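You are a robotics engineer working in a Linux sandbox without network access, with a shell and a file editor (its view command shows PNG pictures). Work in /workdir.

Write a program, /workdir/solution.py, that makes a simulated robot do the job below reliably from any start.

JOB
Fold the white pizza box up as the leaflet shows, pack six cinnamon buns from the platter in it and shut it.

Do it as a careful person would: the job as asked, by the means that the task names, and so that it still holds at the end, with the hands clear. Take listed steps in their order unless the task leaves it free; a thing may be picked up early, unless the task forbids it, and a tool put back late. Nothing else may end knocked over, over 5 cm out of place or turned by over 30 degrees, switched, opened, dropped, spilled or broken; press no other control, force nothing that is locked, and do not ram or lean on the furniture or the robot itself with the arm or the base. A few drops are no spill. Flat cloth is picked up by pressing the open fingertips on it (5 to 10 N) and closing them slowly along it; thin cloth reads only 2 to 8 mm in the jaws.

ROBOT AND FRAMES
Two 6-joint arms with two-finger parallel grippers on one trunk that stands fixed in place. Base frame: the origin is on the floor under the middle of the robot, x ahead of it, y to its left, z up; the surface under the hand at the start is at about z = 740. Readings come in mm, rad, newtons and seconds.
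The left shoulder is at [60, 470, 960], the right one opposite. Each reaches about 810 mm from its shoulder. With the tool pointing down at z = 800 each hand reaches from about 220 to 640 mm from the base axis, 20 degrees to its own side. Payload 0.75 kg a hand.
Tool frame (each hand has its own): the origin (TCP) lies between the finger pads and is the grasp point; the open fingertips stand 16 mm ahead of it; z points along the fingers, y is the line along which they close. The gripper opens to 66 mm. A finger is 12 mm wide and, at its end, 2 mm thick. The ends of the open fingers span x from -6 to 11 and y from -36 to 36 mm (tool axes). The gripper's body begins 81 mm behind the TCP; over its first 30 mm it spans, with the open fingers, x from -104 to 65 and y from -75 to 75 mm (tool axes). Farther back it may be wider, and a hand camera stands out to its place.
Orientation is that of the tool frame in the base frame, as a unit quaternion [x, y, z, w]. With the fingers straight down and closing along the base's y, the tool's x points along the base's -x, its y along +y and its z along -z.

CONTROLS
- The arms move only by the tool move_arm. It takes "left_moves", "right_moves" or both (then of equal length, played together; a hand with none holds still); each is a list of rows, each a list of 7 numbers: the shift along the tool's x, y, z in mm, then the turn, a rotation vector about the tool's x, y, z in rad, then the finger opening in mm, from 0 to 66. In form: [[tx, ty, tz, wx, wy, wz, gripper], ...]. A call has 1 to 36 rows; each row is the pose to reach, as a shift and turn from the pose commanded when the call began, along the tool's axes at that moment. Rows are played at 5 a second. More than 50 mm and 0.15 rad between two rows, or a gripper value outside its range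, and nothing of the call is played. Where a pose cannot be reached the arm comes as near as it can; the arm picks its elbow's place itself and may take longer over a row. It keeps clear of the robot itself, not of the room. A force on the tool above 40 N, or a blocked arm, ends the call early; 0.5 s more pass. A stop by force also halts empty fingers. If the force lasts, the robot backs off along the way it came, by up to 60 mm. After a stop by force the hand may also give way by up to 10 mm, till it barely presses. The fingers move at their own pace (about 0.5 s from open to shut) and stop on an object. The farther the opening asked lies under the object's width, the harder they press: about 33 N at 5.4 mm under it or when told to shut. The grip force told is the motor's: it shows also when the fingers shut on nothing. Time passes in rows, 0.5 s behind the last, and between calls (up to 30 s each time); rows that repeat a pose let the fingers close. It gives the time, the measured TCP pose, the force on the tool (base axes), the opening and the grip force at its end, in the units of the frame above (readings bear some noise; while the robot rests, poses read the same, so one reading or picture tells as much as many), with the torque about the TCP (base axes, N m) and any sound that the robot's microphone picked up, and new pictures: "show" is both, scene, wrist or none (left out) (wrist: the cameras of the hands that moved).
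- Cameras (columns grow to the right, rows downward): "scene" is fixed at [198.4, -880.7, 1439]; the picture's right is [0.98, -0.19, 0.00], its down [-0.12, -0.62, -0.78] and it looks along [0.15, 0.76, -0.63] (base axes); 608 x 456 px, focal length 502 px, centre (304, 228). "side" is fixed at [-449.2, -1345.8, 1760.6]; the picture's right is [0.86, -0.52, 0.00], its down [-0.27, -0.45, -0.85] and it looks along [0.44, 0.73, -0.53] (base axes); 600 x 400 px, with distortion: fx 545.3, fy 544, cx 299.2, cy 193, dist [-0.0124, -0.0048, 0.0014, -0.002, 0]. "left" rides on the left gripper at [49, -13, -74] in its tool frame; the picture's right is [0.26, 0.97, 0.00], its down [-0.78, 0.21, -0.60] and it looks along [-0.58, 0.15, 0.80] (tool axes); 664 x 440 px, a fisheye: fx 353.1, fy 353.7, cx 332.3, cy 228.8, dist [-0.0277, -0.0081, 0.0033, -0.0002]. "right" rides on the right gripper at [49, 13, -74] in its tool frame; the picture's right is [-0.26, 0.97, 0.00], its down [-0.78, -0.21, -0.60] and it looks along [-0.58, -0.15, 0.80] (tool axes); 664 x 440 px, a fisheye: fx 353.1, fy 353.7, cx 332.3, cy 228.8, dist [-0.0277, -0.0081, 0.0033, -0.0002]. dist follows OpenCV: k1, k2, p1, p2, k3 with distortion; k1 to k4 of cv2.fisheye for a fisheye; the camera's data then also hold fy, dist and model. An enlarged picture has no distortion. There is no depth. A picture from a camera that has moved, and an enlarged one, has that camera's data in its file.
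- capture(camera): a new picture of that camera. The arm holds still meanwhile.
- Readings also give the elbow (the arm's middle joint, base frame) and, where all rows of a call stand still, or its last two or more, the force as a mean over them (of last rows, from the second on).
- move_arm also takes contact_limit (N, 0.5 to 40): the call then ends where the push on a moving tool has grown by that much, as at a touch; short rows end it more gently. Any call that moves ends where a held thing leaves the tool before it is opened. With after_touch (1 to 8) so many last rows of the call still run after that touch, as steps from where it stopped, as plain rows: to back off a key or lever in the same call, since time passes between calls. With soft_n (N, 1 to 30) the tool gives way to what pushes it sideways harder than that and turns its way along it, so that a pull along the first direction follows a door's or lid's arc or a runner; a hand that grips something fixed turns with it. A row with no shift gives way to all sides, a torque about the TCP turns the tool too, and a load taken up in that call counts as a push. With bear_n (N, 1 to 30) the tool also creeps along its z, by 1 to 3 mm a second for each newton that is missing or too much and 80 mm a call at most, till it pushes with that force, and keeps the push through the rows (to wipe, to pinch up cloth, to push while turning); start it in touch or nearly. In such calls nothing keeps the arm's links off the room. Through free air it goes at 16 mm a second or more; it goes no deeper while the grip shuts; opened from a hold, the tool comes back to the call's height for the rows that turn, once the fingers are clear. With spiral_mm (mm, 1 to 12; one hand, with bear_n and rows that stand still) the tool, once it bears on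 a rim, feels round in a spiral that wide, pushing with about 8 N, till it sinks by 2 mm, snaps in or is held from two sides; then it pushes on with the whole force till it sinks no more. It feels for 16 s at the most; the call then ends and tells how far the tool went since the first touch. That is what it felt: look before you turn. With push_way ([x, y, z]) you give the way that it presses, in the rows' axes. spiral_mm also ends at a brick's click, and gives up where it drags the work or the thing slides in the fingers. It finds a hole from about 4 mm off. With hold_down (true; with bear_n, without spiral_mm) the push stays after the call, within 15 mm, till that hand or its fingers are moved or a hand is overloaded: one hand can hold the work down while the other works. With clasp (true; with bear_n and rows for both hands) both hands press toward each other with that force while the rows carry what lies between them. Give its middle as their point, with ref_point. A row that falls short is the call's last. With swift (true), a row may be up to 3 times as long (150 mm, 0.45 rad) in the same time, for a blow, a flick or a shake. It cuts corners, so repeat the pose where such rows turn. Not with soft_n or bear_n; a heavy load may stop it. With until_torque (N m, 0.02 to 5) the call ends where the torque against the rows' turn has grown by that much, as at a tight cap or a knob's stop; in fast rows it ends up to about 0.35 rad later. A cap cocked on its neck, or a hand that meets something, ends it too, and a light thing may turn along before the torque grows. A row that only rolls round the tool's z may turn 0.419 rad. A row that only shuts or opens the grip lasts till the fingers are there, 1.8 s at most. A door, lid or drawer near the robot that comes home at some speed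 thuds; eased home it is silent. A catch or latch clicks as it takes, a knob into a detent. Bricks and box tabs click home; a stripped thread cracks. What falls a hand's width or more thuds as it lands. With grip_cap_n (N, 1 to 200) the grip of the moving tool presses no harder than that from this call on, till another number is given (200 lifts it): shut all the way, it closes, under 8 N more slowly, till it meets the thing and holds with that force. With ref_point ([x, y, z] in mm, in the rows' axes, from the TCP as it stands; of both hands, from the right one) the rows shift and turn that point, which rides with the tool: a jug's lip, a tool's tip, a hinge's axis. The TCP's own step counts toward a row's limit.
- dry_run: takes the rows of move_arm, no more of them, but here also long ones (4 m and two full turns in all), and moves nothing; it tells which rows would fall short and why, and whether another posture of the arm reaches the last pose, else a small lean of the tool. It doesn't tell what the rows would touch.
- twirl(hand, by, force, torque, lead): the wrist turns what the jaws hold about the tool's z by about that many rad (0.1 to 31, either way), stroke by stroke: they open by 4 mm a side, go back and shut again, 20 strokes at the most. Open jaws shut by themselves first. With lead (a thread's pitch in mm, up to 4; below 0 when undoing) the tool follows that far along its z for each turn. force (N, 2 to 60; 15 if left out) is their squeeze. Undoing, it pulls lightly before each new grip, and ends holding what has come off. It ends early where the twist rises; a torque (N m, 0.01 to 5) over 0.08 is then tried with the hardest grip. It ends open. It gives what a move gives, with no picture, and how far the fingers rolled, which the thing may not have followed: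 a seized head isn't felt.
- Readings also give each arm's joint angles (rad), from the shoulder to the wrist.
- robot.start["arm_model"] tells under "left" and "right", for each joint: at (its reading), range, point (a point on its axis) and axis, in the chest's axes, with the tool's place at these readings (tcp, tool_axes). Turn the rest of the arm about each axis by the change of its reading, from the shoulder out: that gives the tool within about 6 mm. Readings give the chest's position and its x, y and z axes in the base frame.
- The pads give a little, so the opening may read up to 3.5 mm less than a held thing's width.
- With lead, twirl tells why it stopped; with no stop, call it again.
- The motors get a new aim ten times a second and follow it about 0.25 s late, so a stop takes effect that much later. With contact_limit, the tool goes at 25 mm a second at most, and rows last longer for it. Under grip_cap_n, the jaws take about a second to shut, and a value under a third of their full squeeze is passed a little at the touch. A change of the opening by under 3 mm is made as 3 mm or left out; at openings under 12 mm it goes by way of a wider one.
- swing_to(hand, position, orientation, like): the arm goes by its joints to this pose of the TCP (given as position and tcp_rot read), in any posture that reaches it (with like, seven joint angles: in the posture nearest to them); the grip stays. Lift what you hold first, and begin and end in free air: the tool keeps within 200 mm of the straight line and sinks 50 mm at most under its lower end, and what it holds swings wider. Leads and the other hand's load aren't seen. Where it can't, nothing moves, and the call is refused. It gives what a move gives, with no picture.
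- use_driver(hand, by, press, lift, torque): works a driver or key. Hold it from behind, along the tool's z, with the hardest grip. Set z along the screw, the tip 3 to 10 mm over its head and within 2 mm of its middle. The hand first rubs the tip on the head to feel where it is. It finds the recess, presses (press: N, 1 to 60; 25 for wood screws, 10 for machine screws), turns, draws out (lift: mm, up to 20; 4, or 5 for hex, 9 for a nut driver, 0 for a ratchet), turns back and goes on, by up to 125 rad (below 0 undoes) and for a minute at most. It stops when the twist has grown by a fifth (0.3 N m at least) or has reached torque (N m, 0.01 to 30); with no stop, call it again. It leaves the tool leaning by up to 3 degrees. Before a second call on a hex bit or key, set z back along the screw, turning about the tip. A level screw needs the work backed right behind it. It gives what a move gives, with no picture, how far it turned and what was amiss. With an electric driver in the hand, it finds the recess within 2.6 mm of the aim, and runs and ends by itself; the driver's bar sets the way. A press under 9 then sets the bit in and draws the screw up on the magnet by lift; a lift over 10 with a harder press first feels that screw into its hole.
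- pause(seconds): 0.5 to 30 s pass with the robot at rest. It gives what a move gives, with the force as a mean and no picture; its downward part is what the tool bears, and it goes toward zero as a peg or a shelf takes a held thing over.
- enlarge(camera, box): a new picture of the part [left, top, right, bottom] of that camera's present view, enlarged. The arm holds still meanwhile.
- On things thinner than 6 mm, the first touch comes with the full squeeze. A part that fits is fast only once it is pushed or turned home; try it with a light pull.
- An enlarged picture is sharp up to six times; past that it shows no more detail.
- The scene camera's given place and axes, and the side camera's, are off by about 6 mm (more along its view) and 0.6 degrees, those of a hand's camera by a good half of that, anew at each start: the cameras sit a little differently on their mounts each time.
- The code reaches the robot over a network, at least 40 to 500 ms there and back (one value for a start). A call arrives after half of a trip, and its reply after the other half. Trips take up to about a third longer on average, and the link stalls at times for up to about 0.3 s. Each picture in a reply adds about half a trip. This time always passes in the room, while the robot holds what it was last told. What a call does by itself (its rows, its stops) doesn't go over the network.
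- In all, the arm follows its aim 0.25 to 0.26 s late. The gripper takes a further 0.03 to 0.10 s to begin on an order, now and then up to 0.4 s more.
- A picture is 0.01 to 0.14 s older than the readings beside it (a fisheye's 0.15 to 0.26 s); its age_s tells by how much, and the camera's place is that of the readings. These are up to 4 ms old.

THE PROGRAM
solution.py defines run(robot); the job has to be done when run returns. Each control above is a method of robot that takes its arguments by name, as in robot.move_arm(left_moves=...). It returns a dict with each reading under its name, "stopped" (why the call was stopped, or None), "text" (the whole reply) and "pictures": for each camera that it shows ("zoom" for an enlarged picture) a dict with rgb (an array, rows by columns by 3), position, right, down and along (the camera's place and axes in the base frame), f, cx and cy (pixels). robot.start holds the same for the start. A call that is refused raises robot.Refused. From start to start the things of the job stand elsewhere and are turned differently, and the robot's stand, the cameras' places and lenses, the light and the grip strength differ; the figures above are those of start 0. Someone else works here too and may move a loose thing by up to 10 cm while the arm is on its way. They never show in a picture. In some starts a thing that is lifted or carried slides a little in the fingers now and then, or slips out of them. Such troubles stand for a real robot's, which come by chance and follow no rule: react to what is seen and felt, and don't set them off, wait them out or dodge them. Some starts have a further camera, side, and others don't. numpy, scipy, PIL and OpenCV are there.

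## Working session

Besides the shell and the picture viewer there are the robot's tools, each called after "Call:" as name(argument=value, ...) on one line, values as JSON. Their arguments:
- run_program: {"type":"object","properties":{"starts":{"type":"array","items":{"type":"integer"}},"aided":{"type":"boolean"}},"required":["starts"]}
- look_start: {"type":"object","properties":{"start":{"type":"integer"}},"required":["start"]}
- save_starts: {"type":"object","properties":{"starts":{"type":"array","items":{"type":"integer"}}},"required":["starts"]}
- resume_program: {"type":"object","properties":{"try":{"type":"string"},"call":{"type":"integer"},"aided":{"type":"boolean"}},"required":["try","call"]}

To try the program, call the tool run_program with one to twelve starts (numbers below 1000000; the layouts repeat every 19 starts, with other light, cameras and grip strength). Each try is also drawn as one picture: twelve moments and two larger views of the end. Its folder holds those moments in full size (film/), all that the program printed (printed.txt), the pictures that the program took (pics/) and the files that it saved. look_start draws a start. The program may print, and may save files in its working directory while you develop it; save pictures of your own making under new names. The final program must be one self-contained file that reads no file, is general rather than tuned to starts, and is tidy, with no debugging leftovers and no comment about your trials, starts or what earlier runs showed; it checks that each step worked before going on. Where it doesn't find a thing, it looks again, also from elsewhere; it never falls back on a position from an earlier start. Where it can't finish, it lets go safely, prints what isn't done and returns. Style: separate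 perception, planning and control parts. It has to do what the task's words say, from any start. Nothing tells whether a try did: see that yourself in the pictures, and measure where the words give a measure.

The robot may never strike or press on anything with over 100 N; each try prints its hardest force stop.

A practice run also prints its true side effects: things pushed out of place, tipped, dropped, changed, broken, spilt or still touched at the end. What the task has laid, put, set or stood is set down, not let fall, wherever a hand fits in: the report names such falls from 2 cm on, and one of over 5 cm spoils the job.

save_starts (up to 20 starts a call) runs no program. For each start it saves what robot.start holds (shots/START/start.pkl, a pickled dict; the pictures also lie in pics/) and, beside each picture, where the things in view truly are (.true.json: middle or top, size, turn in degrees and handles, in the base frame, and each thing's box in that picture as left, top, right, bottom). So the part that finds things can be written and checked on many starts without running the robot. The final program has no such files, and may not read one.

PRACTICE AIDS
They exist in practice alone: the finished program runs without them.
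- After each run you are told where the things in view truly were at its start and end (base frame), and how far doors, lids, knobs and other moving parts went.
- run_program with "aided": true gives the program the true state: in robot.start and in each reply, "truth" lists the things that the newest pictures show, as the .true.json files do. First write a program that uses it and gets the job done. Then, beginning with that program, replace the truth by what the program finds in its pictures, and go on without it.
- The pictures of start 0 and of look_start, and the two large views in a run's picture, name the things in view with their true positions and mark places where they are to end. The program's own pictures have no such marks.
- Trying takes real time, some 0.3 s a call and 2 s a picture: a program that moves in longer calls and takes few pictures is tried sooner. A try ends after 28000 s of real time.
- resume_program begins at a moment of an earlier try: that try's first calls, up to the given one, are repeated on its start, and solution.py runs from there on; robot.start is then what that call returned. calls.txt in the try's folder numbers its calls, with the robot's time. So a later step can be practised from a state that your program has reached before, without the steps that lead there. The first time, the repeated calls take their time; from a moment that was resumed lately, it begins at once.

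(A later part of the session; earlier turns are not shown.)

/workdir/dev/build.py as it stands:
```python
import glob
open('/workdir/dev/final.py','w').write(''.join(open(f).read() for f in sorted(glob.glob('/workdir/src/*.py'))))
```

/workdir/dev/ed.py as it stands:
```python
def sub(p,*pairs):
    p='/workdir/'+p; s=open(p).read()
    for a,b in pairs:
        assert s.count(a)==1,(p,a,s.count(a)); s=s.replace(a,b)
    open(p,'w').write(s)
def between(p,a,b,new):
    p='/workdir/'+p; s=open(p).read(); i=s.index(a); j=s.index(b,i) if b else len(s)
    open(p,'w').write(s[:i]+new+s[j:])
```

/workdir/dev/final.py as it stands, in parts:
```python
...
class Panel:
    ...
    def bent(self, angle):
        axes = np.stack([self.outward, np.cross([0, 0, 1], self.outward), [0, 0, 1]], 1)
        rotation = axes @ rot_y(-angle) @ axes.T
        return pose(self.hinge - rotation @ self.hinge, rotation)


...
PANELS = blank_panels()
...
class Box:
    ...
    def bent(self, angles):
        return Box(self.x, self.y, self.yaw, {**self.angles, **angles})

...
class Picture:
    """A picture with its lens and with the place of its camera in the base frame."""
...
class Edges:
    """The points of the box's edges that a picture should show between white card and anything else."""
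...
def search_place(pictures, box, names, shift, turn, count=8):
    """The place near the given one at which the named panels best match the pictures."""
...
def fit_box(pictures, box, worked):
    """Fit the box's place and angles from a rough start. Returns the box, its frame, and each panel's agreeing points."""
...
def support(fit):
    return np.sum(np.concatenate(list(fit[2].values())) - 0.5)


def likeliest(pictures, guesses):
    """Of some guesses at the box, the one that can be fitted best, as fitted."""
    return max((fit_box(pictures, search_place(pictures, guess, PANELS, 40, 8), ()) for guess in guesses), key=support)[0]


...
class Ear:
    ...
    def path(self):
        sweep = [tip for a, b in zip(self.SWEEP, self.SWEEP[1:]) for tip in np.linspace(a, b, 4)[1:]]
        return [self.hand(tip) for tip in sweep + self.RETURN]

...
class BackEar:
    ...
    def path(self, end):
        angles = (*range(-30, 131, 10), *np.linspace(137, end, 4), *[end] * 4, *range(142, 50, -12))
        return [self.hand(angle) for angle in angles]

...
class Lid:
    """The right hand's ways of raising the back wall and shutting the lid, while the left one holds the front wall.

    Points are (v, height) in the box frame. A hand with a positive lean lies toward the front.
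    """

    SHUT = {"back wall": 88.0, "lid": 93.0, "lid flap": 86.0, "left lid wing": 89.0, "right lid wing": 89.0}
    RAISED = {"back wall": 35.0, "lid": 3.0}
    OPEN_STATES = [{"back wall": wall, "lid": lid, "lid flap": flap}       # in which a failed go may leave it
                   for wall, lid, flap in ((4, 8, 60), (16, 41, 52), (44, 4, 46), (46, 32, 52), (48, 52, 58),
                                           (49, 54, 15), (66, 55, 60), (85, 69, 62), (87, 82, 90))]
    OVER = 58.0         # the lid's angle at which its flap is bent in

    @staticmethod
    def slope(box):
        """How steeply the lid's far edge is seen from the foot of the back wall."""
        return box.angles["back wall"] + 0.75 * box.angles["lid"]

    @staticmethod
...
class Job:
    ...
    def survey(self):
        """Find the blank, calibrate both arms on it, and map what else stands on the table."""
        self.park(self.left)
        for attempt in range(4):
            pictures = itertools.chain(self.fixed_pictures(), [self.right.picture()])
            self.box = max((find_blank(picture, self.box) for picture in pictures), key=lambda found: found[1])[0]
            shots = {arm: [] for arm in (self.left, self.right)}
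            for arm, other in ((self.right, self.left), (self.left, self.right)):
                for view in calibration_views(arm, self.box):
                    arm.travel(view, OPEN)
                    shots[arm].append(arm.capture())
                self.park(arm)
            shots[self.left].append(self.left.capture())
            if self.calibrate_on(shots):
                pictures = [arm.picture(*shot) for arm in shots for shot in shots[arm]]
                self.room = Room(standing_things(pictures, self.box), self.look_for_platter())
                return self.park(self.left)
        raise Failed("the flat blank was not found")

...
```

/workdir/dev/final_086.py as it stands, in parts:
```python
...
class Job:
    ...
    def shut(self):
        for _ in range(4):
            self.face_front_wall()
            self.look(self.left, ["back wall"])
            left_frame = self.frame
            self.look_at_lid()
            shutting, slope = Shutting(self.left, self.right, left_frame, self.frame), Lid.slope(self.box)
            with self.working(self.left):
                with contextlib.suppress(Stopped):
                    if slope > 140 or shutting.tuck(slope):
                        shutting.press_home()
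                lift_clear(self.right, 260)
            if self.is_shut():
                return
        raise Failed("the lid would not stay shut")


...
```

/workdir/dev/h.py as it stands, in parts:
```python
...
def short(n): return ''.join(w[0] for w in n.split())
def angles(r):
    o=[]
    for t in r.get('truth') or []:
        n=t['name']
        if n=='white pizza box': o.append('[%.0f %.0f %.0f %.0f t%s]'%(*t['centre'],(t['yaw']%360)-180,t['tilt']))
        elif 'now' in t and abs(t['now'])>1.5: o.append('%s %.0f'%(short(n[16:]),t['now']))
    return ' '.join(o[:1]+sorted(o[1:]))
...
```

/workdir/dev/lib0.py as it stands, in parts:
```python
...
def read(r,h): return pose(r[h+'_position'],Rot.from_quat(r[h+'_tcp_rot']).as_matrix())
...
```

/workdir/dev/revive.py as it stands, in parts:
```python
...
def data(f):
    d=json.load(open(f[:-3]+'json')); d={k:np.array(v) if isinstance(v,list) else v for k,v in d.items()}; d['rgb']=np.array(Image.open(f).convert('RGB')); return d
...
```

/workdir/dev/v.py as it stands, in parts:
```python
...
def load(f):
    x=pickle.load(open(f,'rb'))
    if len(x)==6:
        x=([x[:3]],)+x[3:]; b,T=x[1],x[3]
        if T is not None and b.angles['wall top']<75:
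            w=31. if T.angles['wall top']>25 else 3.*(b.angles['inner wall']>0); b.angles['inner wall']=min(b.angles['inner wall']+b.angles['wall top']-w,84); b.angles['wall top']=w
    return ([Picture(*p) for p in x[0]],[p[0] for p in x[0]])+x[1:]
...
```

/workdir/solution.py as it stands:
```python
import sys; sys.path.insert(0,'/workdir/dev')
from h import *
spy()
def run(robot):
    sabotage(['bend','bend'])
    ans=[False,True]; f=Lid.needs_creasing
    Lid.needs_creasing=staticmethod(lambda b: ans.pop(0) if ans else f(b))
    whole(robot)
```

```bash
cd /workdir; sed -n 1,300p src/b_perception.py
```

```text
# ======================================================================================
# Perception
# ======================================================================================

WORK_AREA = Grid((120, 820), (-760, 380), 3.0)


def given_place(picture):
    u, _, v = np.linalg.svd(np.stack([picture["right"], picture["down"], picture["along"]], 1))
    return pose(picture["position"], u @ v)


class Picture:
    """A picture with its lens and with the place of its camera in the base frame."""

    def __init__(self, data, place=None, fingers=()):
        self.place = given_place(data) if place is None else place
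        self.fisheye = data.get("model") == "fisheye"
        self.lens = np.array([data["f"], data.get("fy", data["f"])])
        self.centre = np.array([data["cx"], data["cy"]]) - 0.5
        self.distortion = np.asarray(data.get("dist", np.zeros(5)), float)
        self.rgb = gaussian_filter(np.asarray(data["rgb"], np.float32), (0.7, 0.7, 0))
        whiteness = self.rgb[..., 2] - 0.45 * self.rgb[..., 0]
        self.whiteness = whiteness / max(np.percentile(whiteness, 95), 10)
        spread = self.rgb[..., 0] - self.rgb[..., 2]
        dark = (self.rgb.max(-1) < 0.33 * np.percentile(self.rgb.max(-1), 90)) & (spread < 0.3 * self.rgb[..., 0] + 3)
        hidden = cv2.erode(dark.astype(np.uint8), np.ones((7, 7)))
        for corners in fingers:
            cv2.fillConvexPoly(hidden, cv2.convexHull(np.int32(self.pixels(corners))), 1)
        self.hidden = cv2.dilate(hidden, np.ones((13, 13)))

    def pixels(self, points, place=None):
        x, y, z = np.moveaxis(carry(np.linalg.inv(self.place if place is None else place), points), -1, 0)
        k = self.distortion
        if self.fisheye:
            radius = np.hypot(x, y) + 1e-9
            angle = np.minimum(np.arctan2(radius, z), 1.45)
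            scale = angle * np.polyval([*k[3::-1], 1], angle ** 2) / radius
            x, y = x * scale, y * scale
        else:
            x, y = (np.clip(c / np.maximum(z, 1e-3), -1.2, 1.2) for c in (x, y))
            square = x * x + y * y
            scale = np.polyval([k[4], k[1], k[0], 1], square)
            x, y = (x * scale + 2 * k[2] * x * y + k[3] * (square + 2 * x * x),
                    y * scale + k[2] * (square + 2 * y * y) + 2 * k[3] * x * y)
        return np.stack([x, y], -1) * self.lens + self.centre

    @staticmethod
    def sample(image, pixels, order=1, outside=0):
        return map_coordinates(image, [pixels[..., 1], pixels[..., 0]], order=order, cval=outside)

    def shows(self, pixels):
        return self.sample(self.hidden, pixels, 0, 1) == 0

    def centre_on(self, height):
        """Where the middle of the picture lies on a level plane, but no farther off than the camera is high."""
        eye, along = self.place[:3, 3], self.place[:3, 2]
        return eye[:2] + along[:2] * (eye[2] - height) / max(-along[2], 0.7)

    def from_above(self, grid, height):
        """The picture laid on a level plane, and a mask of the cells that it shows."""
        pixels = self.pixels(grid.points(height)).astype(np.float32)
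        return cv2.remap(self.rgb, pixels[..., 0], pixels[..., 1], cv2.INTER_LINEAR), self.shows(pixels)

    def steps(self, image, pixels, normals, reach):
        """Where the image falls most steeply along each normal: the distance and the fall."""
        along = np.arange(-reach - 1, reach + 1.01, 0.5)
        probes = pixels[:, None] + normals[:, None] * along[:, None]
        values = self.sample(image, probes)
        fall = (values[:, :-2] - values[:, 2:]) * (1 - 0.4 * (along[1:-1] / reach) ** 2)
        best, row = np.clip(fall.argmax(1), 1, fall.shape[1] - 2), np.arange(len(fall))
        before, peak, after = (fall[row, best + k] for k in (-1, 0, 1))
        shift = np.clip((before - after) / (2 * (before - 2 * peak + after) - 1e-9), -1, 1)
        return along[1:-1][best] + shift / 2, np.where(peak >= np.maximum(before, after), peak, 0)


def pixel_normals(picture, points, tangents, toward):
    """The pixels of edge points, and the edges' normals there, on the side of the given vectors."""
    pixels = picture.pixels(points)
    normals = unit((picture.pixels(points + 0.1 * tangents) - pixels)[:, ::-1] * [1, -1])
    sides = np.sum(normals * (picture.pixels(points + 0.1 * toward) - pixels), 1)
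    return pixels, normals * np.where(sides < 0, -1, 1)[:, None]


class Edges:
    """The points of the box's edges that a picture should show between white card and anything else."""

    def __init__(self, picture, box, names=PANELS):
        frames, eye, panels = box.panel_frames(), picture.place[:3, 3], [PANELS[name] for name in names]
        owners = np.concatenate([[panel.name] * len(panel.points) for panel in panels])
        local = np.concatenate([panel.points for panel in panels])
        in_hole = np.concatenate([panel.in_hole for panel in panels])
        points = np.concatenate([carry(frames[panel.name], panel.points) for panel in panels])
        tangents = np.concatenate([panel.tangents @ frames[panel.name][:3, :3].T for panel in panels])
        outward = np.concatenate([panel.normals @ frames[panel.name][:3, :3].T for panel in panels])
        rays, distance = unit(points - eye), np.linalg.norm(points - eye, axis=1)
        across = unit(np.cross(rays, tangents))
        across *= np.where(np.sum(across * outward, 1) < 0, -1, 1)[:, None]
        near_in, white_in = box.first_hits(eye, rays - across * 0.4 / picture.lens[0])
        near_out, white_out = box.first_hits(eye, rays + across * 0.4 / picture.lens[0])
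        white_out *= ~in_hole
        in_view = (np.minimum(near_in, near_out) > distance - 6) & (box.first_hits(eye, rays)[0] > distance - 1)
        pixels, normals = pixel_normals(picture, points, tangents, across * np.where(white_in > white_out, 1, -1)[:, None])
        keep = (white_in != white_out) & in_view & picture.shows(pixels)
        self.picture, self.owners, self.local = picture, owners[keep], local[keep]
        self.least = np.where(abs(white_in - white_out) < 1, 0.5, 0)[keep]      # what an edge at a shaded face counts if missing
        self.points, self.pixels, self.normals = points[keep], pixels[keep], normals[keep]

    def shifts(self, frames, place):
        """How far the points would move along their normals, with these panel frames and this place of the camera."""
        points = np.zeros_like(self.local)
        for name in set(self.owners):
            points[self.owners == name] = carry(frames[name], self.local[self.owners == name])
        return np.sum((self.picture.pixels(points, place) - self.pixels) * self.normals, 1)

    def contrast(self, pixels, width):
        """How much whiter the picture is on the card's side of each point, from 0 to 1."""
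        inside, outside = (self.picture.sample(self.picture.whiteness, pixels + k * width * self.normals, 0)
                           for k in (-1, 1))
        drop = (inside - outside) / np.maximum(inside, 0.3)
        return np.where(self.picture.shows(pixels), np.clip((drop - 0.15) / 0.35, 0.7 * self.least, 1), 0.3)

    def measure(self, reach):
        """How far the picture's edges lie from the points, and which were found."""
        offsets, fall = self.picture.steps(self.picture.whiteness, self.pixels, self.normals, reach)
        return offsets, (fall > 0.04) & self.picture.shows(self.pixels + self.normals * offsets[:, None])

    def agreement(self):
        offsets, found = self.measure(3)
        return np.maximum(found & (abs(offsets) < 1.2), self.least)


def fit_edges(pictures, box, hinges, spread, reaches):
    """Fit each camera's place (6 numbers), the box's place (3) and some hinges to the pictures' edges.

    `spread` is how far each number may be off. The pictures take the fitted places. Returns the box and the covariance.
    """
    places, spread = [picture.place for picture in pictures], np.asarray(spread, float)

    def state(change):
        twists, (x, y, yaw, *turns) = np.split(change * spread, [6 * len(places)])
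        angles = {name: box.angles[name] + turn for name, turn in zip(hinges, turns)}
        return (box.moved(box.x + x, box.y + y, box.yaw + yaw).bent(angles),
                [place @ from_twist(twist) for place, twist in zip(places, twists.reshape(-1, 6))])

    def shifts(views, change):
        moved, cameras = state(change)
        frames = moved.panel_frames()
        return np.concatenate([edges.shifts(frames, camera) for edges, camera in zip(views, cameras)])

    fitted, change, information = box, np.zeros(len(spread)), np.eye(len(spread))
    for reach in reaches:
        views = [Edges(picture, fitted) for picture in pictures]
        offsets, found = np.hstack([edges.measure(reach) for edges in views])
        slopes = np.stack([shifts(views, change + 0.01 * axis) / 0.01 for axis in np.eye(len(change))], 1)
        step, scale = np.zeros(len(change)), max(0.4, reach / 4)
        for _ in range(5):
            weights = found / (scale ** 2 + (slopes @ step - offsets) ** 2) / 4
            information = slopes.T @ (slopes * weights[:, None]) + np.eye(len(change))
            step = np.linalg.solve(information, slopes.T @ (weights * offsets) - change)
        change = change + step
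        fitted, cameras = state(change)
        for picture, camera in zip(pictures, cameras):
            picture.place = camera
    return fitted, np.linalg.inv(information) * np.outer(spread, spread)


def search_place(pictures, box, names, shift, turn, count=8):
    """The place near the given one at which the named panels best match the pictures."""
    shifts = np.array(list(itertools.product(*[np.linspace(-shift, shift, 2 * count + 1)] * 2, [0])))
    yaws = box.yaw + np.linspace(-turn, turn, 2 * count + 1)
    scores = np.zeros((len(yaws), len(shifts)))
    for picture in pictures:
        edges = Edges(picture, box, names)
        local = carry(np.linalg.inv(box.frame), edges.points)
        width = max(2.0, 0.7 * shift / count * picture.lens[0] / np.linalg.norm(box.frame[:3, 3] - picture.place[:3, 3]))
        scores += [edges.contrast(picture.pixels(carry(on_table(box.x, box.y, yaw), local) + shifts[:, None]), width).sum(1)
                   for yaw in yaws]
    row, column = np.unravel_index(scores.argmax(), scores.shape)
    return box.moved(box.x + shifts[column, 0], box.y + shifts[column, 1], yaws[row])


def search_angle(pictures, box, hinge, worked):
    """The box with the angle of this hinge that best matches the pictures. If it wasn't worked, it has likely moved little."""
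    names = [name for name in hanging_on([hinge]) if name == hinge or name not in worked]

    def score(angle, width):
        views = [Edges(picture, box.bent({hinge: angle}), names) for picture in pictures]
        matches = [np.maximum(edges.contrast(edges.pixels, width), edges.contrast(edges.pixels, 2)) for edges in views]
        return np.sum(np.concatenate(matches) - 0.4) - (hinge not in worked) * 0.15 * abs(angle - box.angles[hinge])

    rough = sorted(range(0, 113, 4), key=lambda angle: -score(angle, 5))[:2]
    best = max({angle + step for angle in rough for step in range(-2, 3)}, key=lambda angle: score(angle, 2))
    return box.bent({hinge: best}) if score(best, 2) > 3 else box


def fit_box(pictures, box, worked):
    """Fit the box's place and angles from a rough start. Returns the box, its frame, and each panel's agreeing points."""
    places = [picture.place for picture in pictures]
    spread = ([1.0] * 3 + [0.002] * 3) * len(pictures) + [8, 8, 2]
    doubtful = [PANELS[name].parent for name in worked if name.endswith("front ear")] + list(worked)
    for _ in range(2):
        for hinge in doubtful:
            box = search_angle(pictures, box, hinge, worked)
        loose = [name for name in HINGES if name in worked or box.is_loose(name)]
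        box = fit_edges(pictures, box, loose, spread + [4] * len(loose), (6, 5, 4, 3, 2))[0]
        views = [Edges(picture, box) for picture in pictures]
        votes = {name: np.concatenate([edges.agreement[edges.owners == name] for edges in views]) for name in PANELS}
        doubtful = [name for name in loose if name in worked or len(votes[name]) > 5 and votes[name].mean() < 0.35]
        frame = places[0] @ np.linalg.inv(pictures[0].place) @ box.frame
        for picture, place in zip(pictures, places):
            picture.place = place
        if not doubtful:
            break
    return box, frame, votes


def support(fit):
    return np.sum(np.concatenate(list(fit[2].values())) - 0.5)


def likeliest(pictures, guesses):
    """Of some guesses at the box, the one that can be fitted best, as fitted."""
    return max((fit_box(pictures, search_place(pictures, guess, PANELS, 40, 8), ()) for guess in guesses), key=support)[0]


def track_box(pictures, box, worked=(), shift=20, turn=5):
    """The box as the pictures show it, given roughly where it is; None if they don't match.

    The hinges named in `worked` may have any angle and have to be in sight. Beside the box comes the
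    frame in which the hand that took the first picture will meet it.
    """
    starts = [box]
    for names in ([name for name in PANELS if name not in hanging_on(worked)], PANELS)[:1 + bool(worked)]:
        start = search_place(pictures, box, names, shift, turn)
        if all(np.hypot(start.x - other.x, start.y - other.y) + 2 * abs(start.yaw - other.yaw) > 5 for other in starts):
            starts.append(start)
    box, frame, votes = max((fit_box(pictures, start, worked) for start in starts), key=support)
    agreement = np.concatenate(list(votes.values()))
    flaps = [np.concatenate([votes[name] for name in hanging_on([hinge])]) for hinge in worked]
    seen = all(flap.sum() > 5 and flap.mean() > 0.45 for flap in flaps)
    return (box, frame) if seen and agreement.sum() > 45 and agreement.mean() > 0.68 else None


def lid_is_down(picture, box, frame):
    """Seen from the front, a lid that stands ajar shows its shaded flap where a shut one has its lit rim."""
    strips = carry(frame, [[(u, v, WALL + CARD) for u in range(-60, 61, 10)] for v in (71, 55, 45, 30)])
    rim, *middle = np.median(picture.sample(picture.rgb[..., 1], picture.pixels(strips)), 1)
    return box.lid_is_low and 0.75 < rim / max(middle) < 1.2


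def card_likeness(rgb):
    """From -1 for wood to 1 for white card, by the colours of a table that shows some of both."""
    blueness = (rgb[..., 2] + 2) / (rgb[..., 0] + 2)
    lit = blueness[rgb.max(-1) > 0.5 * np.percentile(rgb.max(-1), 95)]
    wood, card = np.percentile(lit, [20, 88])
    return np.clip((2 * blueness - wood - card) / max(card - wood, 0.1) * 2, -1, 1)


def find_blank(picture, box):
    """Look all over the table for the outline of the box. Returns the best place and its score."""
    rgb, shown = picture.from_above(WORK_AREA, TABLE + CARD)
    likeness = np.float32(card_likeness(rgb) * shown)
    patch, best, best_score = Grid((-390, 391), (-390, 391), WORK_AREA.step), box, -1
    for yaw in range(-90, 91, 2):
        turned = box.moved(0, 0, yaw)
        inside = turned.footprint(patch)
        rim = turned.footprint(patch, 14) & ~inside
        template = np.float32(inside / inside.sum() - rim / rim.sum()) / 2
        scores = cv2.filter2D(likeness, -1, template, borderType=cv2.BORDER_CONSTANT)
        if scores.max() > best_score:
            best_score, best = scores.max(), box.moved(*WORK_AREA.xy.reshape(-1, 2)[scores.argmax()], yaw)
    return best, best_score


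def sight_blank(picture, box):
    """Correct the place of a camera that may be some degrees off by the outline of the flat blank.

    Returns the covariance of that place, or None if the picture doesn't match.
    """
    edges = Edges(picture, box)
    turns = np.radians(list(itertools.product(np.arange(-9, 9.1, 1.0), np.arange(-9, 9.1, 1.0), range(-8, 9, 2))))
    places = [picture.place @ from_twist(np.r_[0, 0, 0, turn]) for turn in turns]
    picture.place = max(places, key=lambda place: edges.contrast(picture.pixels(edges.points, place), 5).sum())
    covariance = fit_edges([picture], box, [], [15] * 3 + [0.05] * 3 + [1e-3] * 3, (10, 8, 6, 4, 3, 2, 2))[1]
    agreement = Edges(picture, box).agreement
    return covariance[:6, :6] if agreement.sum() > 80 and agreement.mean() > 0.7 else None


def finger_edges(gap):
    """Points on the outlines of the fingertips as a hand camera sees them, with tangents and outward vectors."""
    rows = []
    for s in (-1, 1):
        y = s * (gap / 2 - 0.25)
        for start, along, steps, outward in (
                ([-1.25, y, TIP_Z], [1, 0, 0], np.linspace(1.5, 8.5, 8), [0, 0, 1]),
                ([-1.25, y, TIP_Z], [-0.35, s * 0.09, -1], np.linspace(2, 24, 10), [-1, 0, 0]),
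```

```bash
cd /workdir && cat > /tmp/lk.py <<'EOF'
import sys,glob; sys.path.insert(0,'/workdir/dev')
from h import *
for f in sys.argv[1:]:
    ps,guesses,T=pickle.load(open(f,'rb'))
    P=[Picture(*p) for p in ps]
    print(f,'truth',[round(T.angles[n]) for n in ('back wall','lid','lid flap')])
    for g in guesses+[guesses[0].bent({n:T.angles[n] for n in ('back wall','lid','lid flap')})]:
        s=search_place(P,g,PANELS,40,8); fit=fit_box(P,s,())
        print('  ',[round(g.angles[n]) for n in ('back wall','lid','lid flap')],'->',[round(fit[0].angles[n]) for n in ('back wall','lid','lid flap')],'d%.0f,%.0f'%(fit[0].x-T.x,fit[0].y-T.y),'sup %.0f'%support(fit),{short(n):'%d/%d'%(fit[2][n].sum(),len(fit[2][n])) for n in ('back wall','lid','lid flap','left lid wing','right lid wing')})
    ims=[]
    for p in P:
        im=np.uint8(p.data['rgb']).copy()
        for b,c in ((likeliest(P,guesses),(255,0,0)),(fit[0],(0,255,0))):
            for q in Edges(p,b).pixels: cv2.circle(im,tuple(np.int32(q.round())),1,c,-1)
        ims.append(im)
    cv2.imwrite('/tmp/m.png',np.hstack(ims)[...,::-1])
EOF
python3 /tmp/lk.py runs/117_start223/lid1104.pkl
```

```text
runs/117_start223/lid1104.pkl truth [42, 32, 42]
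   [4, 8, 60] -> [7, 9, 60] d1,1 sup 78 {'bw': '0/15', 'l': '0/0', 'lf': '0/68', 'llw': '2/26', 'rlw': '0/28'}
   [16, 41, 52] -> [11, 39, 56] d1,1 sup 132 {'bw': '1/15', 'l': '0/1', 'lf': '28/48', 'llw': '14/44', 'rlw': '2/5'}
   [44, 4, 46] -> [43, 9, 46] d1,1 sup 125 {'bw': '16/18', 'l': '0/1', 'lf': '0/41', 'llw': '17/49', 'rlw': '3/3'}
   [46, 32, 52] -> [42, 37, 54] d1,1 sup 118 {'bw': '16/16', 'l': '0/6', 'lf': '9/83', 'llw': '29/52', 'rlw': '7/17'}
   [48, 52, 58] -> [50, 50, 58] d1,0 sup 120 {'bw': '2/2', 'l': '54/92', 'lf': '27/48', 'llw': '36/51', 'rlw': '0/8'}
   [49, 54, 15] -> [50, 53, 15] d1,0 sup 84 {'bw': '1/2', 'l': '55/90', 'lf': '21/111', 'llw': '34/51', 'rlw': '0/7'}
   [66, 55, 60] -> [67, 51, 50] d0,-24 sup -65 {'bw': '0/18', 'l': '1/44', 'lf': '18/82', 'llw': '18/57', 'rlw': '0/20'}
   [85, 69, 62] -> [81, 73, 66] d2,-26 sup -16 {'bw': '14/27', 'l': '0/3', 'lf': '38/79', 'llw': '1/33', 'rlw': '0/25'}
   [87, 82, 90] -> [89, 87, 89] d1,0 sup 121 {'bw': '44/84', 'l': '27/34', 'lf': '22/35', 'llw': '28/34', 'rlw': '19/26'}
   [42, 32, 42] -> [43, 32, 43] d1,1 sup 173 {'bw': '16/17', 'l': '1/1', 'lf': '19/59', 'llw': '51/55', 'rlw': '17/18'}Traceback (most recent call last):
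  File "/tmp/lk.py", line 12, in <module>
    im=np.uint8(p.data['rgb']).copy()
                ^^^^^^
AttributeError: 'Picture' object has no attribute 'data'
```

View /tmp/m.png

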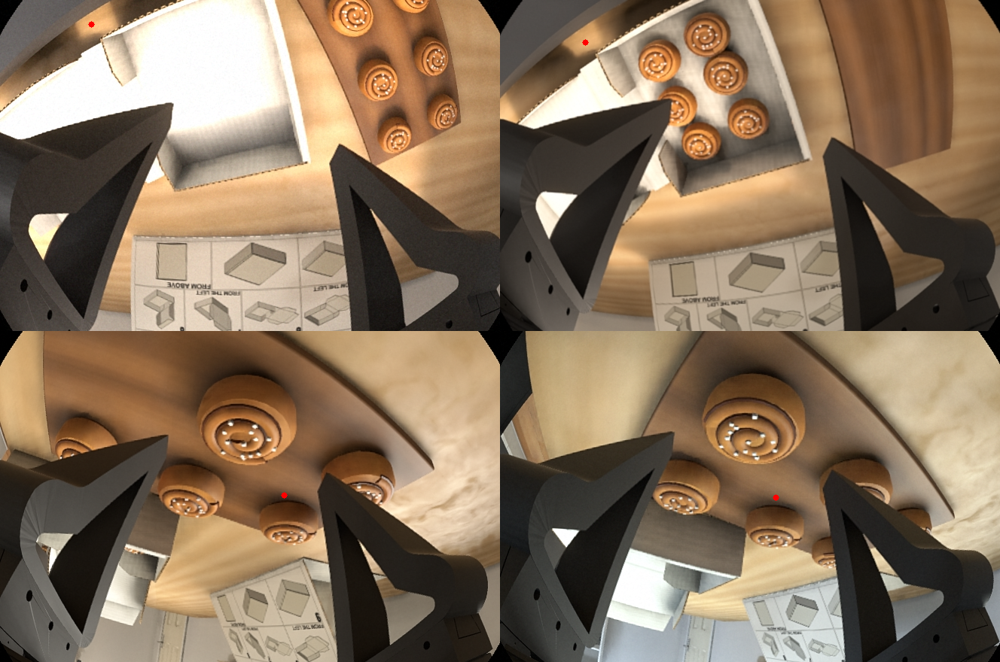

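```bash
cd /workdir && cat > /tmp/lk2.py <<'EOF'
import sys,glob,time; sys.path.insert(0,'/workdir/dev')
from h import *
from multiprocessing import Pool
N=('back wall','lid','lid flap')
def one(f):
    ps,guesses,T=pickle.load(open(f,'rb'))
    P=[Picture(*p) for p in ps]; t=time.time()
    guesses=[guesses[0].bent(s) for s in Lid.OPEN_STATES]
    A=[fit_box(P,search_place(P,g,PANELS,40,8),()) for g in guesses]
    B=[fit_box(P,a[0],N[1:]) for a in sorted(A,key=support)[-4:]]
    s=lambda fit:'%3d %3d %3d (%3d)'%(*[fit[0].angles[n] for n in N],support(fit))
    return '%s truth %3d %3d %3d | %s | %s  %.0fs'%(f[5:],*[T.angles[n] for n in N],s(max(A,key=support)),s(max(A+B,key=support)),time.time()-t)
with Pool(4) as p:
    for r in p.imap(one,sorted(glob.glob('runs/11*/lid*.pkl'))): print(r)
EOF
nproc; OMP_NUM_THREADS=1 timeout 560 python3 /tmp/lk2.py
```

```text
2
```

```bash
cd /workdir && ls runs/11*/lid*.pkl | wc -l; sed -i 's/Pool(4)/Pool(2)/; s/: print(r)/: print(r,flush=True)/' /tmp/lk2.py; sed -i "s/glob.glob('runs\/11\*\/lid\*.pkl'))/glob.glob('runs\/11*\/lid*.pkl'))[::2]/" /tmp/lk2.py; sed -i 's/^def one(f):/def one(f):\n    cv2.setNumThreads(0)/' /tmp/lk2.py; OMP_NUM_THREADS=1 OPENBLAS_NUM_THREADS=1 timeout 500 python3 /tmp/lk2.py
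```

```text
79
110_start203/lid1262.pkl truth  41  29  67 |  41   4  45 (148) |  43  25  70 (196)  25s
110_start205/lid1047.pkl truth  49  53  15 |  50  53  16 (169) |  50  53  16 (169)  25s
110_start205/lid1152.pkl truth  50  54  23 |  51  53  22 (184) |  51  53  22 (185)  25s
110_start206/lid1086.pkl truth  49  53  -4 |  51  51  -3 (180) |  51  51  -3 (180)  24s
110_start206/lid1190.pkl truth  49  53  -5 |  50  52  -4 (156) |  50  52  -4 (156)  26s
110_start211/lid0985.pkl truth  49  53  12 |  50  52  10 (146) |  50  52  10 (146)  26s
110_start211/lid1082.pkl truth  50  54  22 |  52  48  49 (134) |  52  48  49 (134)  22s
111_start204/lid1155.pkl truth  48  48  51 |  49  47  50 (166) |  49  47  51 (170)  22s
111_start204/lid1208.pkl truth  15  38  58 |  14  39  58 (185) |  16  36 111 (194)  24s
111_start204/lid1267.pkl truth   0  27  56 |  79  97  89 ( 96) |  79  97  89 ( 96)  28s
111_start205/lid1097.pkl truth  15  42  47 |  16  41  50 (224) |  16  41  49 (226)  23s
111_start205/lid1174.pkl truth  16  41  50 |  16  41  51 (206) |  15  42  48 (206)  23s
111_start205/lid1233.pkl truth  16  40  51 |  16  40  53 (216) |  15  41  51 (218)  25s
111_start205/lid1291.pkl truth  15  39  53 |  14  40  54 (214) |  14  40  51 (217)  24s
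111_start206/lid1031.pkl truth  16  42  49 |  16  41  50 (214) |  16  41  50 (214)  26s
111_start206/lid1095.pkl truth  48  52  48 |  49  51  48 (153) |  49  51  48 (155)  27s
111_start206/lid1152.pkl truth  48  48  50 |  49  48  49 (157) |  50  48  49 (157)  28s
111_start211/lid0990.pkl truth  49  53  17 |  50  51  12 (110) |  50  51  13 (111)  27s
111_start211/lid1048.pkl truth  17  44  47 |  18  40  52 (162) |  18  40  52 (162)  26s
111_start211/lid1110.pkl truth  17  44  47 |  16  11  58 (170) |  16  11  58 (170)  28s
111_start218/lid1087.pkl truth  15  37  57 |  18  33  64 (205) |  15  36  59 (206)  25s
111_start218/lid1178.pkl truth  13  37  62 |  12  39  61 (204) |  14  36  65 (208)  26s
111_start220/lid1059.pkl truth  49  53  45 |  50  52  46 (158) |  49  52  44 (165)  25s
111_start220/lid1116.pkl truth  49  47  58 |  49  50  53 (117) |  49  47  59 (157)  26s
111_start220/lid1168.pkl truth  17  39  58 |  15  41  57 (194) |  15  41  57 (194)  24s
111_start222/lid1117.pkl truth  48  48  54 |  49  48  55 (154) |  49  48  55 (157)  26s
111_start222/lid1170.pkl truth  16  38  63 |  15  41  62 (195) |  16  41  64 (198)  25s
111_start222/lid1230.pkl truth  13  38  63 |  13  39  62 (200) |  13  39  64 (201)  24s
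111_start223/lid1132.pkl truth  16  42  47 |  17  41  51 (203) |  17  41  51 (203)  27s
111_start223/lid1206.pkl truth  17  44  46 |  18  42  50 (182) |  18  43  48 (188)  25s
111_start225/lid1057.pkl truth  49  53  19 |  50  52  18 (135) |  50  52  18 (135)  26s
113_start223/lid1109.pkl truth  49  53  -2 |  50  52  -1 (146) |  50  52  -1 (146)  28s
115_start223/lid1103.pkl truth  42  32  42 |  11  38  54 (138) |  11  38  56 (143)  28s
115_start223/lid1163.pkl truth  43  34  42 |  43  34  41 (180) |  43  34  41 (180)  27s
115_start223/lid1216.pkl truth  15  32  56 |  14  33  57 (206) |  16  31  60 (207)  25s
115_start223/lid1270.pkl truth  13  31  59 |  15  25  44 (194) |  15  25  44 (194)  24s
116_start223/lid1110.pkl truth  49  53  -2 |  50  52  -1 (145) |  50  52  -1 (145)  25s
116_start223/lid1179.pkl truth  44  52  15 |  46  51  14 (167) |  46  51  14 (167)  25s
```

```bash
cd /workdir && cat > /tmp/e.py <<'EOF'
import sys; sys.path.insert(0,'dev')
from ed import *
sub('src/c_planning.py',
('''((4, 8, 60), (16, 41, 52), (44, 4, 46), (46, 32, 52), (48, 52, 58),
                                           (49, 54, 15), (66, 55, 60), (85, 69, 62), (87, 82, 90))]''',
'''((4, 8, 60), (16, 43, 49), (44, 4, 46), (43, 32, 43), (44, 30, 58),
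                                           (48, 51, 56), (49, 54, 15), (66, 55, 60), (85, 69, 62), (87, 82, 90))]'''))
EOF
python3 /tmp/e.py && python3 dev/build.py && cat > /tmp/unused.py <<'EOF'
import ast,re,sys,collections
src=open('/workdir/dev/final.py').read(); t=ast.parse(src)
names=set()
for n in ast.walk(t):
    if isinstance(n,(ast.FunctionDef,ast.ClassDef)): names.add(n.name)
    if isinstance(n,ast.Name) and isinstance(n.ctx,ast.Store): names.add(n.id)
    if isinstance(n,ast.Attribute) and isinstance(n.ctx,ast.Store): names.add(n.attr)
    if isinstance(n,ast.arg): names.add(n.arg)
    if isinstance(n,(ast.Import,ast.ImportFrom)):
        for a in n.names: names.add((a.asname or a.name).split('.')[0])
c=collections.Counter(re.findall(r'\w+',src))
print([n for n in names if c[n]<2])
for f in ast.walk(t):
    if isinstance(f,ast.FunctionDef):
        st={n.id for n in ast.walk(f) if isinstance(n,ast.Name) and isinstance(n.ctx,ast.Store)}|{a.arg for a in f.args.args}
        ld={n.id for n in ast.walk(f) if isinstance(n,ast.Name) and isinstance(n.ctx,ast.Load)}
        u=st-ld-{'_','self','cls'}
        if u: print(f.name,u)
print('max line',max(map(len,src.splitlines())),'lines',len(src.splitlines()))
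EOF
python3 /tmp/unused.py; grep -n "open(\|pickle\|truth\|print(" dev/final.py; cp dev/final.py dev/final_118.py; cp dev/final.py solution.py
```

```text
[]
survey {'other', 'attempt'}
max line 129 lines 2345
305:    def footprint(self, grid, margin=0.0):
596:        inside = turned.footprint(patch)
597:        rim = turned.footprint(patch, 14) & ~inside
691:    card, near = box.footprint(WORK_AREA), box.footprint(WORK_AREA, 6)
692:    around = box.footprint(WORK_AREA, 40) & ~near
2342:            print("Done:", steps.pop(0)[0])
2344:        print(f"Not done: {', '.join(name for name, _ in steps)}; {why}")
```

```bash
cd /workdir && cat > /tmp/e.py <<'EOF'
import sys; sys.path.insert(0,'dev')
from ed import *
sub('src/e_job.py',
('''        for attempt in range(4):
            pictures = itertools.chain''','''        for _ in range(4):
            pictures = itertools.chain'''),
('''for arm, other in ((self.right, self.left), (self.left, self.right)):''','''for arm in (self.right, self.left):'''))
EOF
python3 /tmp/e.py && python3 dev/build.py && python3 /tmp/unused.py; cp dev/final.py dev/final_118.py; cp dev/final.py solution.py; python3 -c "import solution"; head -30 solution.py
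```

```text
[]
max line 129 lines 2345
"""Fold a pizza box, pack six buns in it and shut it.

The file has five parts: geometry and models, perception, planning, control, and the job's steps.
Lengths are in mm, forces in N and angles in degrees, except for the arms' joints (rad).
"""
import contextlib
import functools
import itertools
import re

import cv2
import numpy as np
from scipy.ndimage import gaussian_filter, map_coordinates
from scipy.optimize import least_squares
from scipy.spatial.transform import Rotation


class Failed(Exception):
    """A step could not be done."""


# ======================================================================================
# Geometry and models
# ======================================================================================

TABLE = 740.0
DOWN = np.diag([-1.0, 1.0, -1.0])       # fingers down, closing along y
TIP_X, TIP_Z = 3.8, 16.0                # middle of the fingertips in the tool frame
OPEN = 66.0
PLATTER, PLATTER_TOP = np.array([260.0, 170.0]), TABLE + 10
```

Call:
run_program(starts=[300,301,302,303,304,305,306,307,308,309,310,311])

```text
start 300: the program ran to its end; ended at 1686 s after 1026 calls; force stops 3, the hardest at 40 N; side effects: none; picture: runs/118_start300/film.png
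truly, at the start (base frame, mm): white pizza box middle [472.0, -254.0, 741.0], turned 180.0 degrees; cinnamon bun middle [544.0, 149.0, 762.0], turned 7.0 degrees; white pizza box inside top [472.0, -255.0, 743.0], turned 180.0 degrees; cinnamon bun middle [460.0, 136.0, 762.0], turned -127.0 degrees; cinnamon bun middle [376.0, 123.0, 762.0], turned 99.0 degrees; cinnamon bun middle [473.0, 53.0, 762.0], turned -60.0 degrees; cinnamon bun middle [389.0, 40.0, 762.0], turned 166.0 degrees; cinnamon bun middle [557.0, 66.0, 762.0], turned 74.0 degrees; platter middle [466.0, 94.0, 745.0], turned -81.0 degrees; white pizza box right front ear middle [345.0, -141.0, 741.0], turned to -0.0 degrees (shut 90.0, open 0.0); white pizza box inner wall middle [473.0, -81.0, 741.0], turned to -0.0 degrees (shut 90.0, open 0.0); white pizza box right side middle [344.0, -253.0, 741.0], turned to 0.0 degrees (shut 90.0, open 0.0); white pizza box wall top middle [473.0, -111.0, 741.0], turned to -0.0 degrees (shut 90.0, open 0.0); white pizza box front wall middle [473.0, -140.0, 741.0], turned to -0.0 degrees (shut 90.0, open 0.0); white pizza box right back ear middle [344.0, -366.0, 741.0], turned to 0.0 degrees (shut 90.0, open 0.0); white pizza box left front ear middle [601.0, -142.0, 741.0], turned to -0.0 degrees (shut 90.0, open 0.0)
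truly, at the end (base frame, mm): white pizza box middle [307.0, -101.0, 741.0], turned -176.0 degrees; white pizza box inside top [307.0, -103.0, 743.0], turned -176.0 degrees; cinnamon bun middle [250.0, -142.0, 755.0], turned 156.0 degrees; cinnamon bun middle [310.0, -140.0, 755.0], turned 176.0 degrees; cinnamon bun middle [246.0, -79.0, 755.0], turned -135.0 degrees; cinnamon bun middle [304.0, -76.0, 755.0], turned 72.0 degrees; white pizza box wall top middle [302.0, -18.0, 795.0], turned to 84.6 degrees (shut 90.0, open 0.0); platter middle [466.0, 94.0, 745.0], turned -81.0 degrees; white pizza box left front ear middle [374.0, -13.0, 768.0], turned to 89.6 degrees (shut 90.0, open 0.0); white pizza box front wall middle [301.0, -14.0, 768.0], turned to 89.5 degrees (shut 90.0, open 0.0); white pizza box inner wall middle [302.0, -22.0, 769.0], turned to 94.6 degrees (shut 90.0, open 0.0); white pizza box lid flap middle [302.0, -26.0, 771.0], turned to 87.3 degrees (shut 90.0, open 0.0); white pizza box right front ear middle [229.0, -23.0, 768.0], turned to 89.6 degrees (shut 90.0, open 0.0); white pizza box lid middle [308.0, -108.0, 794.0], turned to 92.5 degrees (shut 90.0, open 0.0); white pizza box left lid wing middle [403.0, -98.0, 773.0], turned to 92.7 degrees (shut 90.0, open 0.0); white pizza box left side middle [409.0, -94.0, 768.0], turned to 89.3 degrees (shut 90.0, open 0.0)
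truly, parts that move: white pizza box right front ear turns from 90 (shut) to 0 (open) degrees: -0 at the start, -15.3 to 99.2 on the way, 89.6 at the end; white pizza box inner wall turns from 90 (shut) to 0 (open) degrees: -0 at the start, -0 to 151.8 on the way, 94.6 at the end; white pizza box right side turns from 90 (shut) to 0 (open) degrees: 0 at the start, 0 to 142 on the way, 89 at the end; white pizza box wall top turns from 90 (shut) to 0 (open) degrees: -0 at the start, -0.7 to 86 on the way, 84.6 at the end; white pizza box front wall turns from 90 (shut) to 0 (open) degrees: -0 at the start, -0.1 to 92.4 on the way, 89.5 at the end; white pizza box right back ear turns from 90 (shut) to 0 (open) degrees: 0 at the start, -15.3 to 90 on the way, 89.5 at the end; white pizza box left front ear turns from 90 (shut) to 0 (open) degrees: -0 at the start, -10.7 to 99.9 on the way, 89.6 at the end; white pizza box back wall turns from 90 (shut) to 0 (open) degrees: -0 at the start, -0.4 to 90.5 on the way, 87.9 at the end
Done: find the blank
Done: clear the blank
Done: fold the sides up
Done: turn the front ears in
Done: crease the inner wall
Done: crease the front wall
Done: lock the front wall
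Done: turn the back ears in
Done: fold the lid's wings
Done: fold the lid's flap
Done: raise the back wall
Done: pack the buns
Done: shut the lid

start 301: the program ran to its end; ended at 1849 s after 982 calls; force stops 3, the hardest at 41 N; side effects: none; picture: runs/118_start301/film.png
truly, at the start (base frame, mm): white pizza box middle [428.0, -155.0, 741.0], turned -165.0 degrees; cinnamon bun middle [543.0, 98.0, 762.0], turned 61.0 degrees; white pizza box inside top [428.0, -157.0, 743.0], turned -165.0 degrees; cinnamon bun middle [549.0, 182.0, 762.0], turned -6.0 degrees; cinnamon bun middle [379.0, 193.0, 762.0], turned 86.0 degrees; cinnamon bun middle [464.0, 188.0, 762.0], turned -140.0 degrees; cinnamon bun middle [403.0, -67.0, 755.0], turned 157.0 degrees; cinnamon bun middle [459.0, 104.0, 762.0], turned -73.0 degrees; platter middle [461.0, 146.0, 745.0], turned -94.0 degrees; white pizza box inner wall middle [383.0, 11.0, 741.0], turned to -0.0 degrees (shut 90.0, open 0.0); white pizza box right side middle [304.0, -189.0, 741.0], turned to 0.0 degrees (shut 90.0, open 0.0); white pizza box right front ear middle [275.0, -80.0, 741.0], turned to 0.0 degrees (shut 90.0, open 0.0); white pizza box wall top middle [391.0, -17.0, 741.0], turned to 0.0 degrees (shut 90.0, open 0.0); white pizza box front wall middle [399.0, -46.0, 741.0], turned to 0.0 degrees (shut 90.0, open 0.0); white pizza box right back ear middle [333.0, -297.0, 741.0], turned to 0.0 degrees (shut 90.0, open 0.0); white pizza box back wall middle [457.0, -265.0, 741.0], turned to -0.0 degrees (shut 90.0, open 0.0)
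truly, at the end (base frame, mm): white pizza box middle [309.0, -85.0, 741.0], turned -171.0 degrees; cinnamon bun middle [259.0, -132.0, 755.0], turned 102.0 degrees; white pizza box inside top [309.0, -87.0, 743.0], turned -171.0 degrees; cinnamon bun middle [374.0, -115.0, 755.0], turned 119.0 degrees; cinnamon bun middle [314.0, -122.0, 755.0], turned -126.0 degrees; white pizza box wall top middle [296.0, -3.0, 795.0], turned to 83.7 degrees (shut 90.0, open 0.0); platter middle [461.0, 146.0, 745.0], turned -94.0 degrees; white pizza box left front ear middle [368.0, 8.0, 768.0], turned to 89.6 degrees (shut 90.0, open 0.0); white pizza box front wall middle [296.0, 0.0, 768.0], turned to 89.5 degrees (shut 90.0, open 0.0); white pizza box inner wall middle [297.0, -7.0, 769.0], turned to 95.5 degrees (shut 90.0, open 0.0); white pizza box lid flap middle [297.0, -11.0, 771.0], turned to 87.1 degrees (shut 90.0, open 0.0); white pizza box right front ear middle [224.0, -14.0, 768.0], turned to 89.6 degrees (shut 90.0, open 0.0); white pizza box lid middle [310.0, -92.0, 794.0], turned to 92.7 degrees (shut 90.0, open 0.0); white pizza box left lid wing middle [405.0, -74.0, 773.0], turned to 91.7 degrees (shut 90.0, open 0.0); white pizza box left side middle [410.0, -70.0, 768.0], turned to 89.3 degrees (shut 90.0, open 0.0); white pizza box right lid wing middle [214.0, -104.0, 773.0], turned to 91.6 degrees (shut 90.0, open 0.0)
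truly, parts that move: white pizza box inner wall turns from 90 (shut) to 0 (open) degrees: -0 at the start, -0 to 153.5 on the way, 95.5 at the end; white pizza box right side turns from 90 (shut) to 0 (open) degrees: 0 at the start, 0 to 139.5 on the way, 89 at the end; white pizza box right front ear turns from 90 (shut) to 0 (open) degrees: 0 at the start, -12 to 101 on the way, 89.6 at the end; white pizza box wall top turns from 90 (shut) to 0 (open) degrees: 0 at the start, -0.3 to 84.9 on the way, 83.7 at the end; white pizza box front wall turns from 90 (shut) to 0 (open) degrees: 0 at the start, -0.1 to 92.8 on the way, 89.5 at the end; white pizza box right back ear turns from 90 (shut) to 0 (open) degrees: 0 at the start, -12 to 90 on the way, 89.5 at the end; white pizza box back wall turns from 90 (shut) to 0 (open) degrees: -0 at the start, -0.1 to 90.5 on the way, 87.7 at the end; white pizza box left side turns from 90 (shut) to 0 (open) degrees: 0 at the start, 0 to 141.3 on the way, 89.3 at the end
Done: find the blank
Done: clear the blank
Done: fold the sides up
Done: turn the front ears in
Done: crease the inner wall
Done: crease the front wall
Done: lock the front wall
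Done: turn the back ears in
Done: fold the lid's wings
Done: fold the lid's flap
Done: raise the back wall
Done: pack the buns
Done: shut the lid

start 302: the program ran to its end; ended at 1726 s after 1056 calls; force stops 2, the hardest at 48 N; side effects: none; picture: runs/118_start302/film.png
truly, at the start (base frame, mm): white pizza box middle [399.0, -274.0, 741.0], turned 145.0 degrees; cinnamon bun middle [320.0, 142.0, 762.0], turned 90.0 degrees; white pizza box inside top [398.0, -275.0, 743.0], turned 145.0 degrees; cinnamon bun middle [320.0, 58.0, 762.0], turned 157.0 degrees; cinnamon bun middle [490.0, 142.0, 762.0], turned -2.0 degrees; cinnamon bun middle [405.0, 58.0, 762.0], turned -69.0 degrees; cinnamon bun middle [490.0, 58.0, 762.0], turned 65.0 degrees; cinnamon bun middle [405.0, 142.0, 762.0], turned -136.0 degrees; white pizza box right front ear middle [358.0, -109.0, 741.0], turned to -0.0 degrees (shut 90.0, open 0.0); white pizza box right side middle [294.0, -201.0, 741.0], turned to 0.0 degrees (shut 90.0, open 0.0); white pizza box front wall middle [463.0, -181.0, 741.0], turned to -0.0 degrees (shut 90.0, open 0.0); platter middle [405.0, 100.0, 745.0], turned -90.0 degrees; white pizza box wall top middle [480.0, -156.0, 741.0], turned to -0.0 degrees (shut 90.0, open 0.0); white pizza box inner wall middle [497.0, -132.0, 741.0], turned to -0.0 degrees (shut 90.0, open 0.0); white pizza box right back ear middle [230.0, -294.0, 741.0], turned to 0.0 degrees (shut 90.0, open 0.0); white pizza box back wall middle [335.0, -367.0, 741.0], turned to -0.0 degrees (shut 90.0, open 0.0)
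truly, at the end (base frame, mm): white pizza box middle [316.0, -96.0, 741.0], turned -172.0 degrees; cinnamon bun middle [377.0, -129.0, 755.0], turned 147.0 degrees; white pizza box inside top [316.0, -98.0, 743.0], turned -172.0 degrees; cinnamon bun middle [260.0, -142.0, 755.0], turned -172.0 degrees; cinnamon bun middle [320.0, -135.0, 755.0], turned -151.0 degrees; cinnamon bun middle [368.0, -65.0, 755.0], turned -70.0 degrees; cinnamon bun middle [250.0, -76.0, 755.0], turned -73.0 degrees; cinnamon bun middle [312.0, -72.0, 755.0], turned 73.0 degrees; platter middle [405.0, 100.0, 745.0], turned -90.0 degrees; white pizza box wall top middle [304.0, -14.0, 795.0], turned to 86.0 degrees (shut 90.0, open 0.0); white pizza box left front ear middle [376.0, -3.0, 768.0], turned to 89.6 degrees (shut 90.0, open 0.0); white pizza box front wall middle [303.0, -10.0, 768.0], turned to 89.5 degrees (shut 90.0, open 0.0); white pizza box inner wall middle [304.0, -17.0, 769.0], turned to 93.2 degrees (shut 90.0, open 0.0); white pizza box lid flap middle [305.0, -21.0, 771.0], turned to 88.0 degrees (shut 90.0, open 0.0); white pizza box right front ear middle [232.0, -24.0, 768.0], turned to 89.6 degrees (shut 90.0, open 0.0); white pizza box lid middle [317.0, -103.0, 794.0], turned to 91.9 degrees (shut 90.0, open 0.0)
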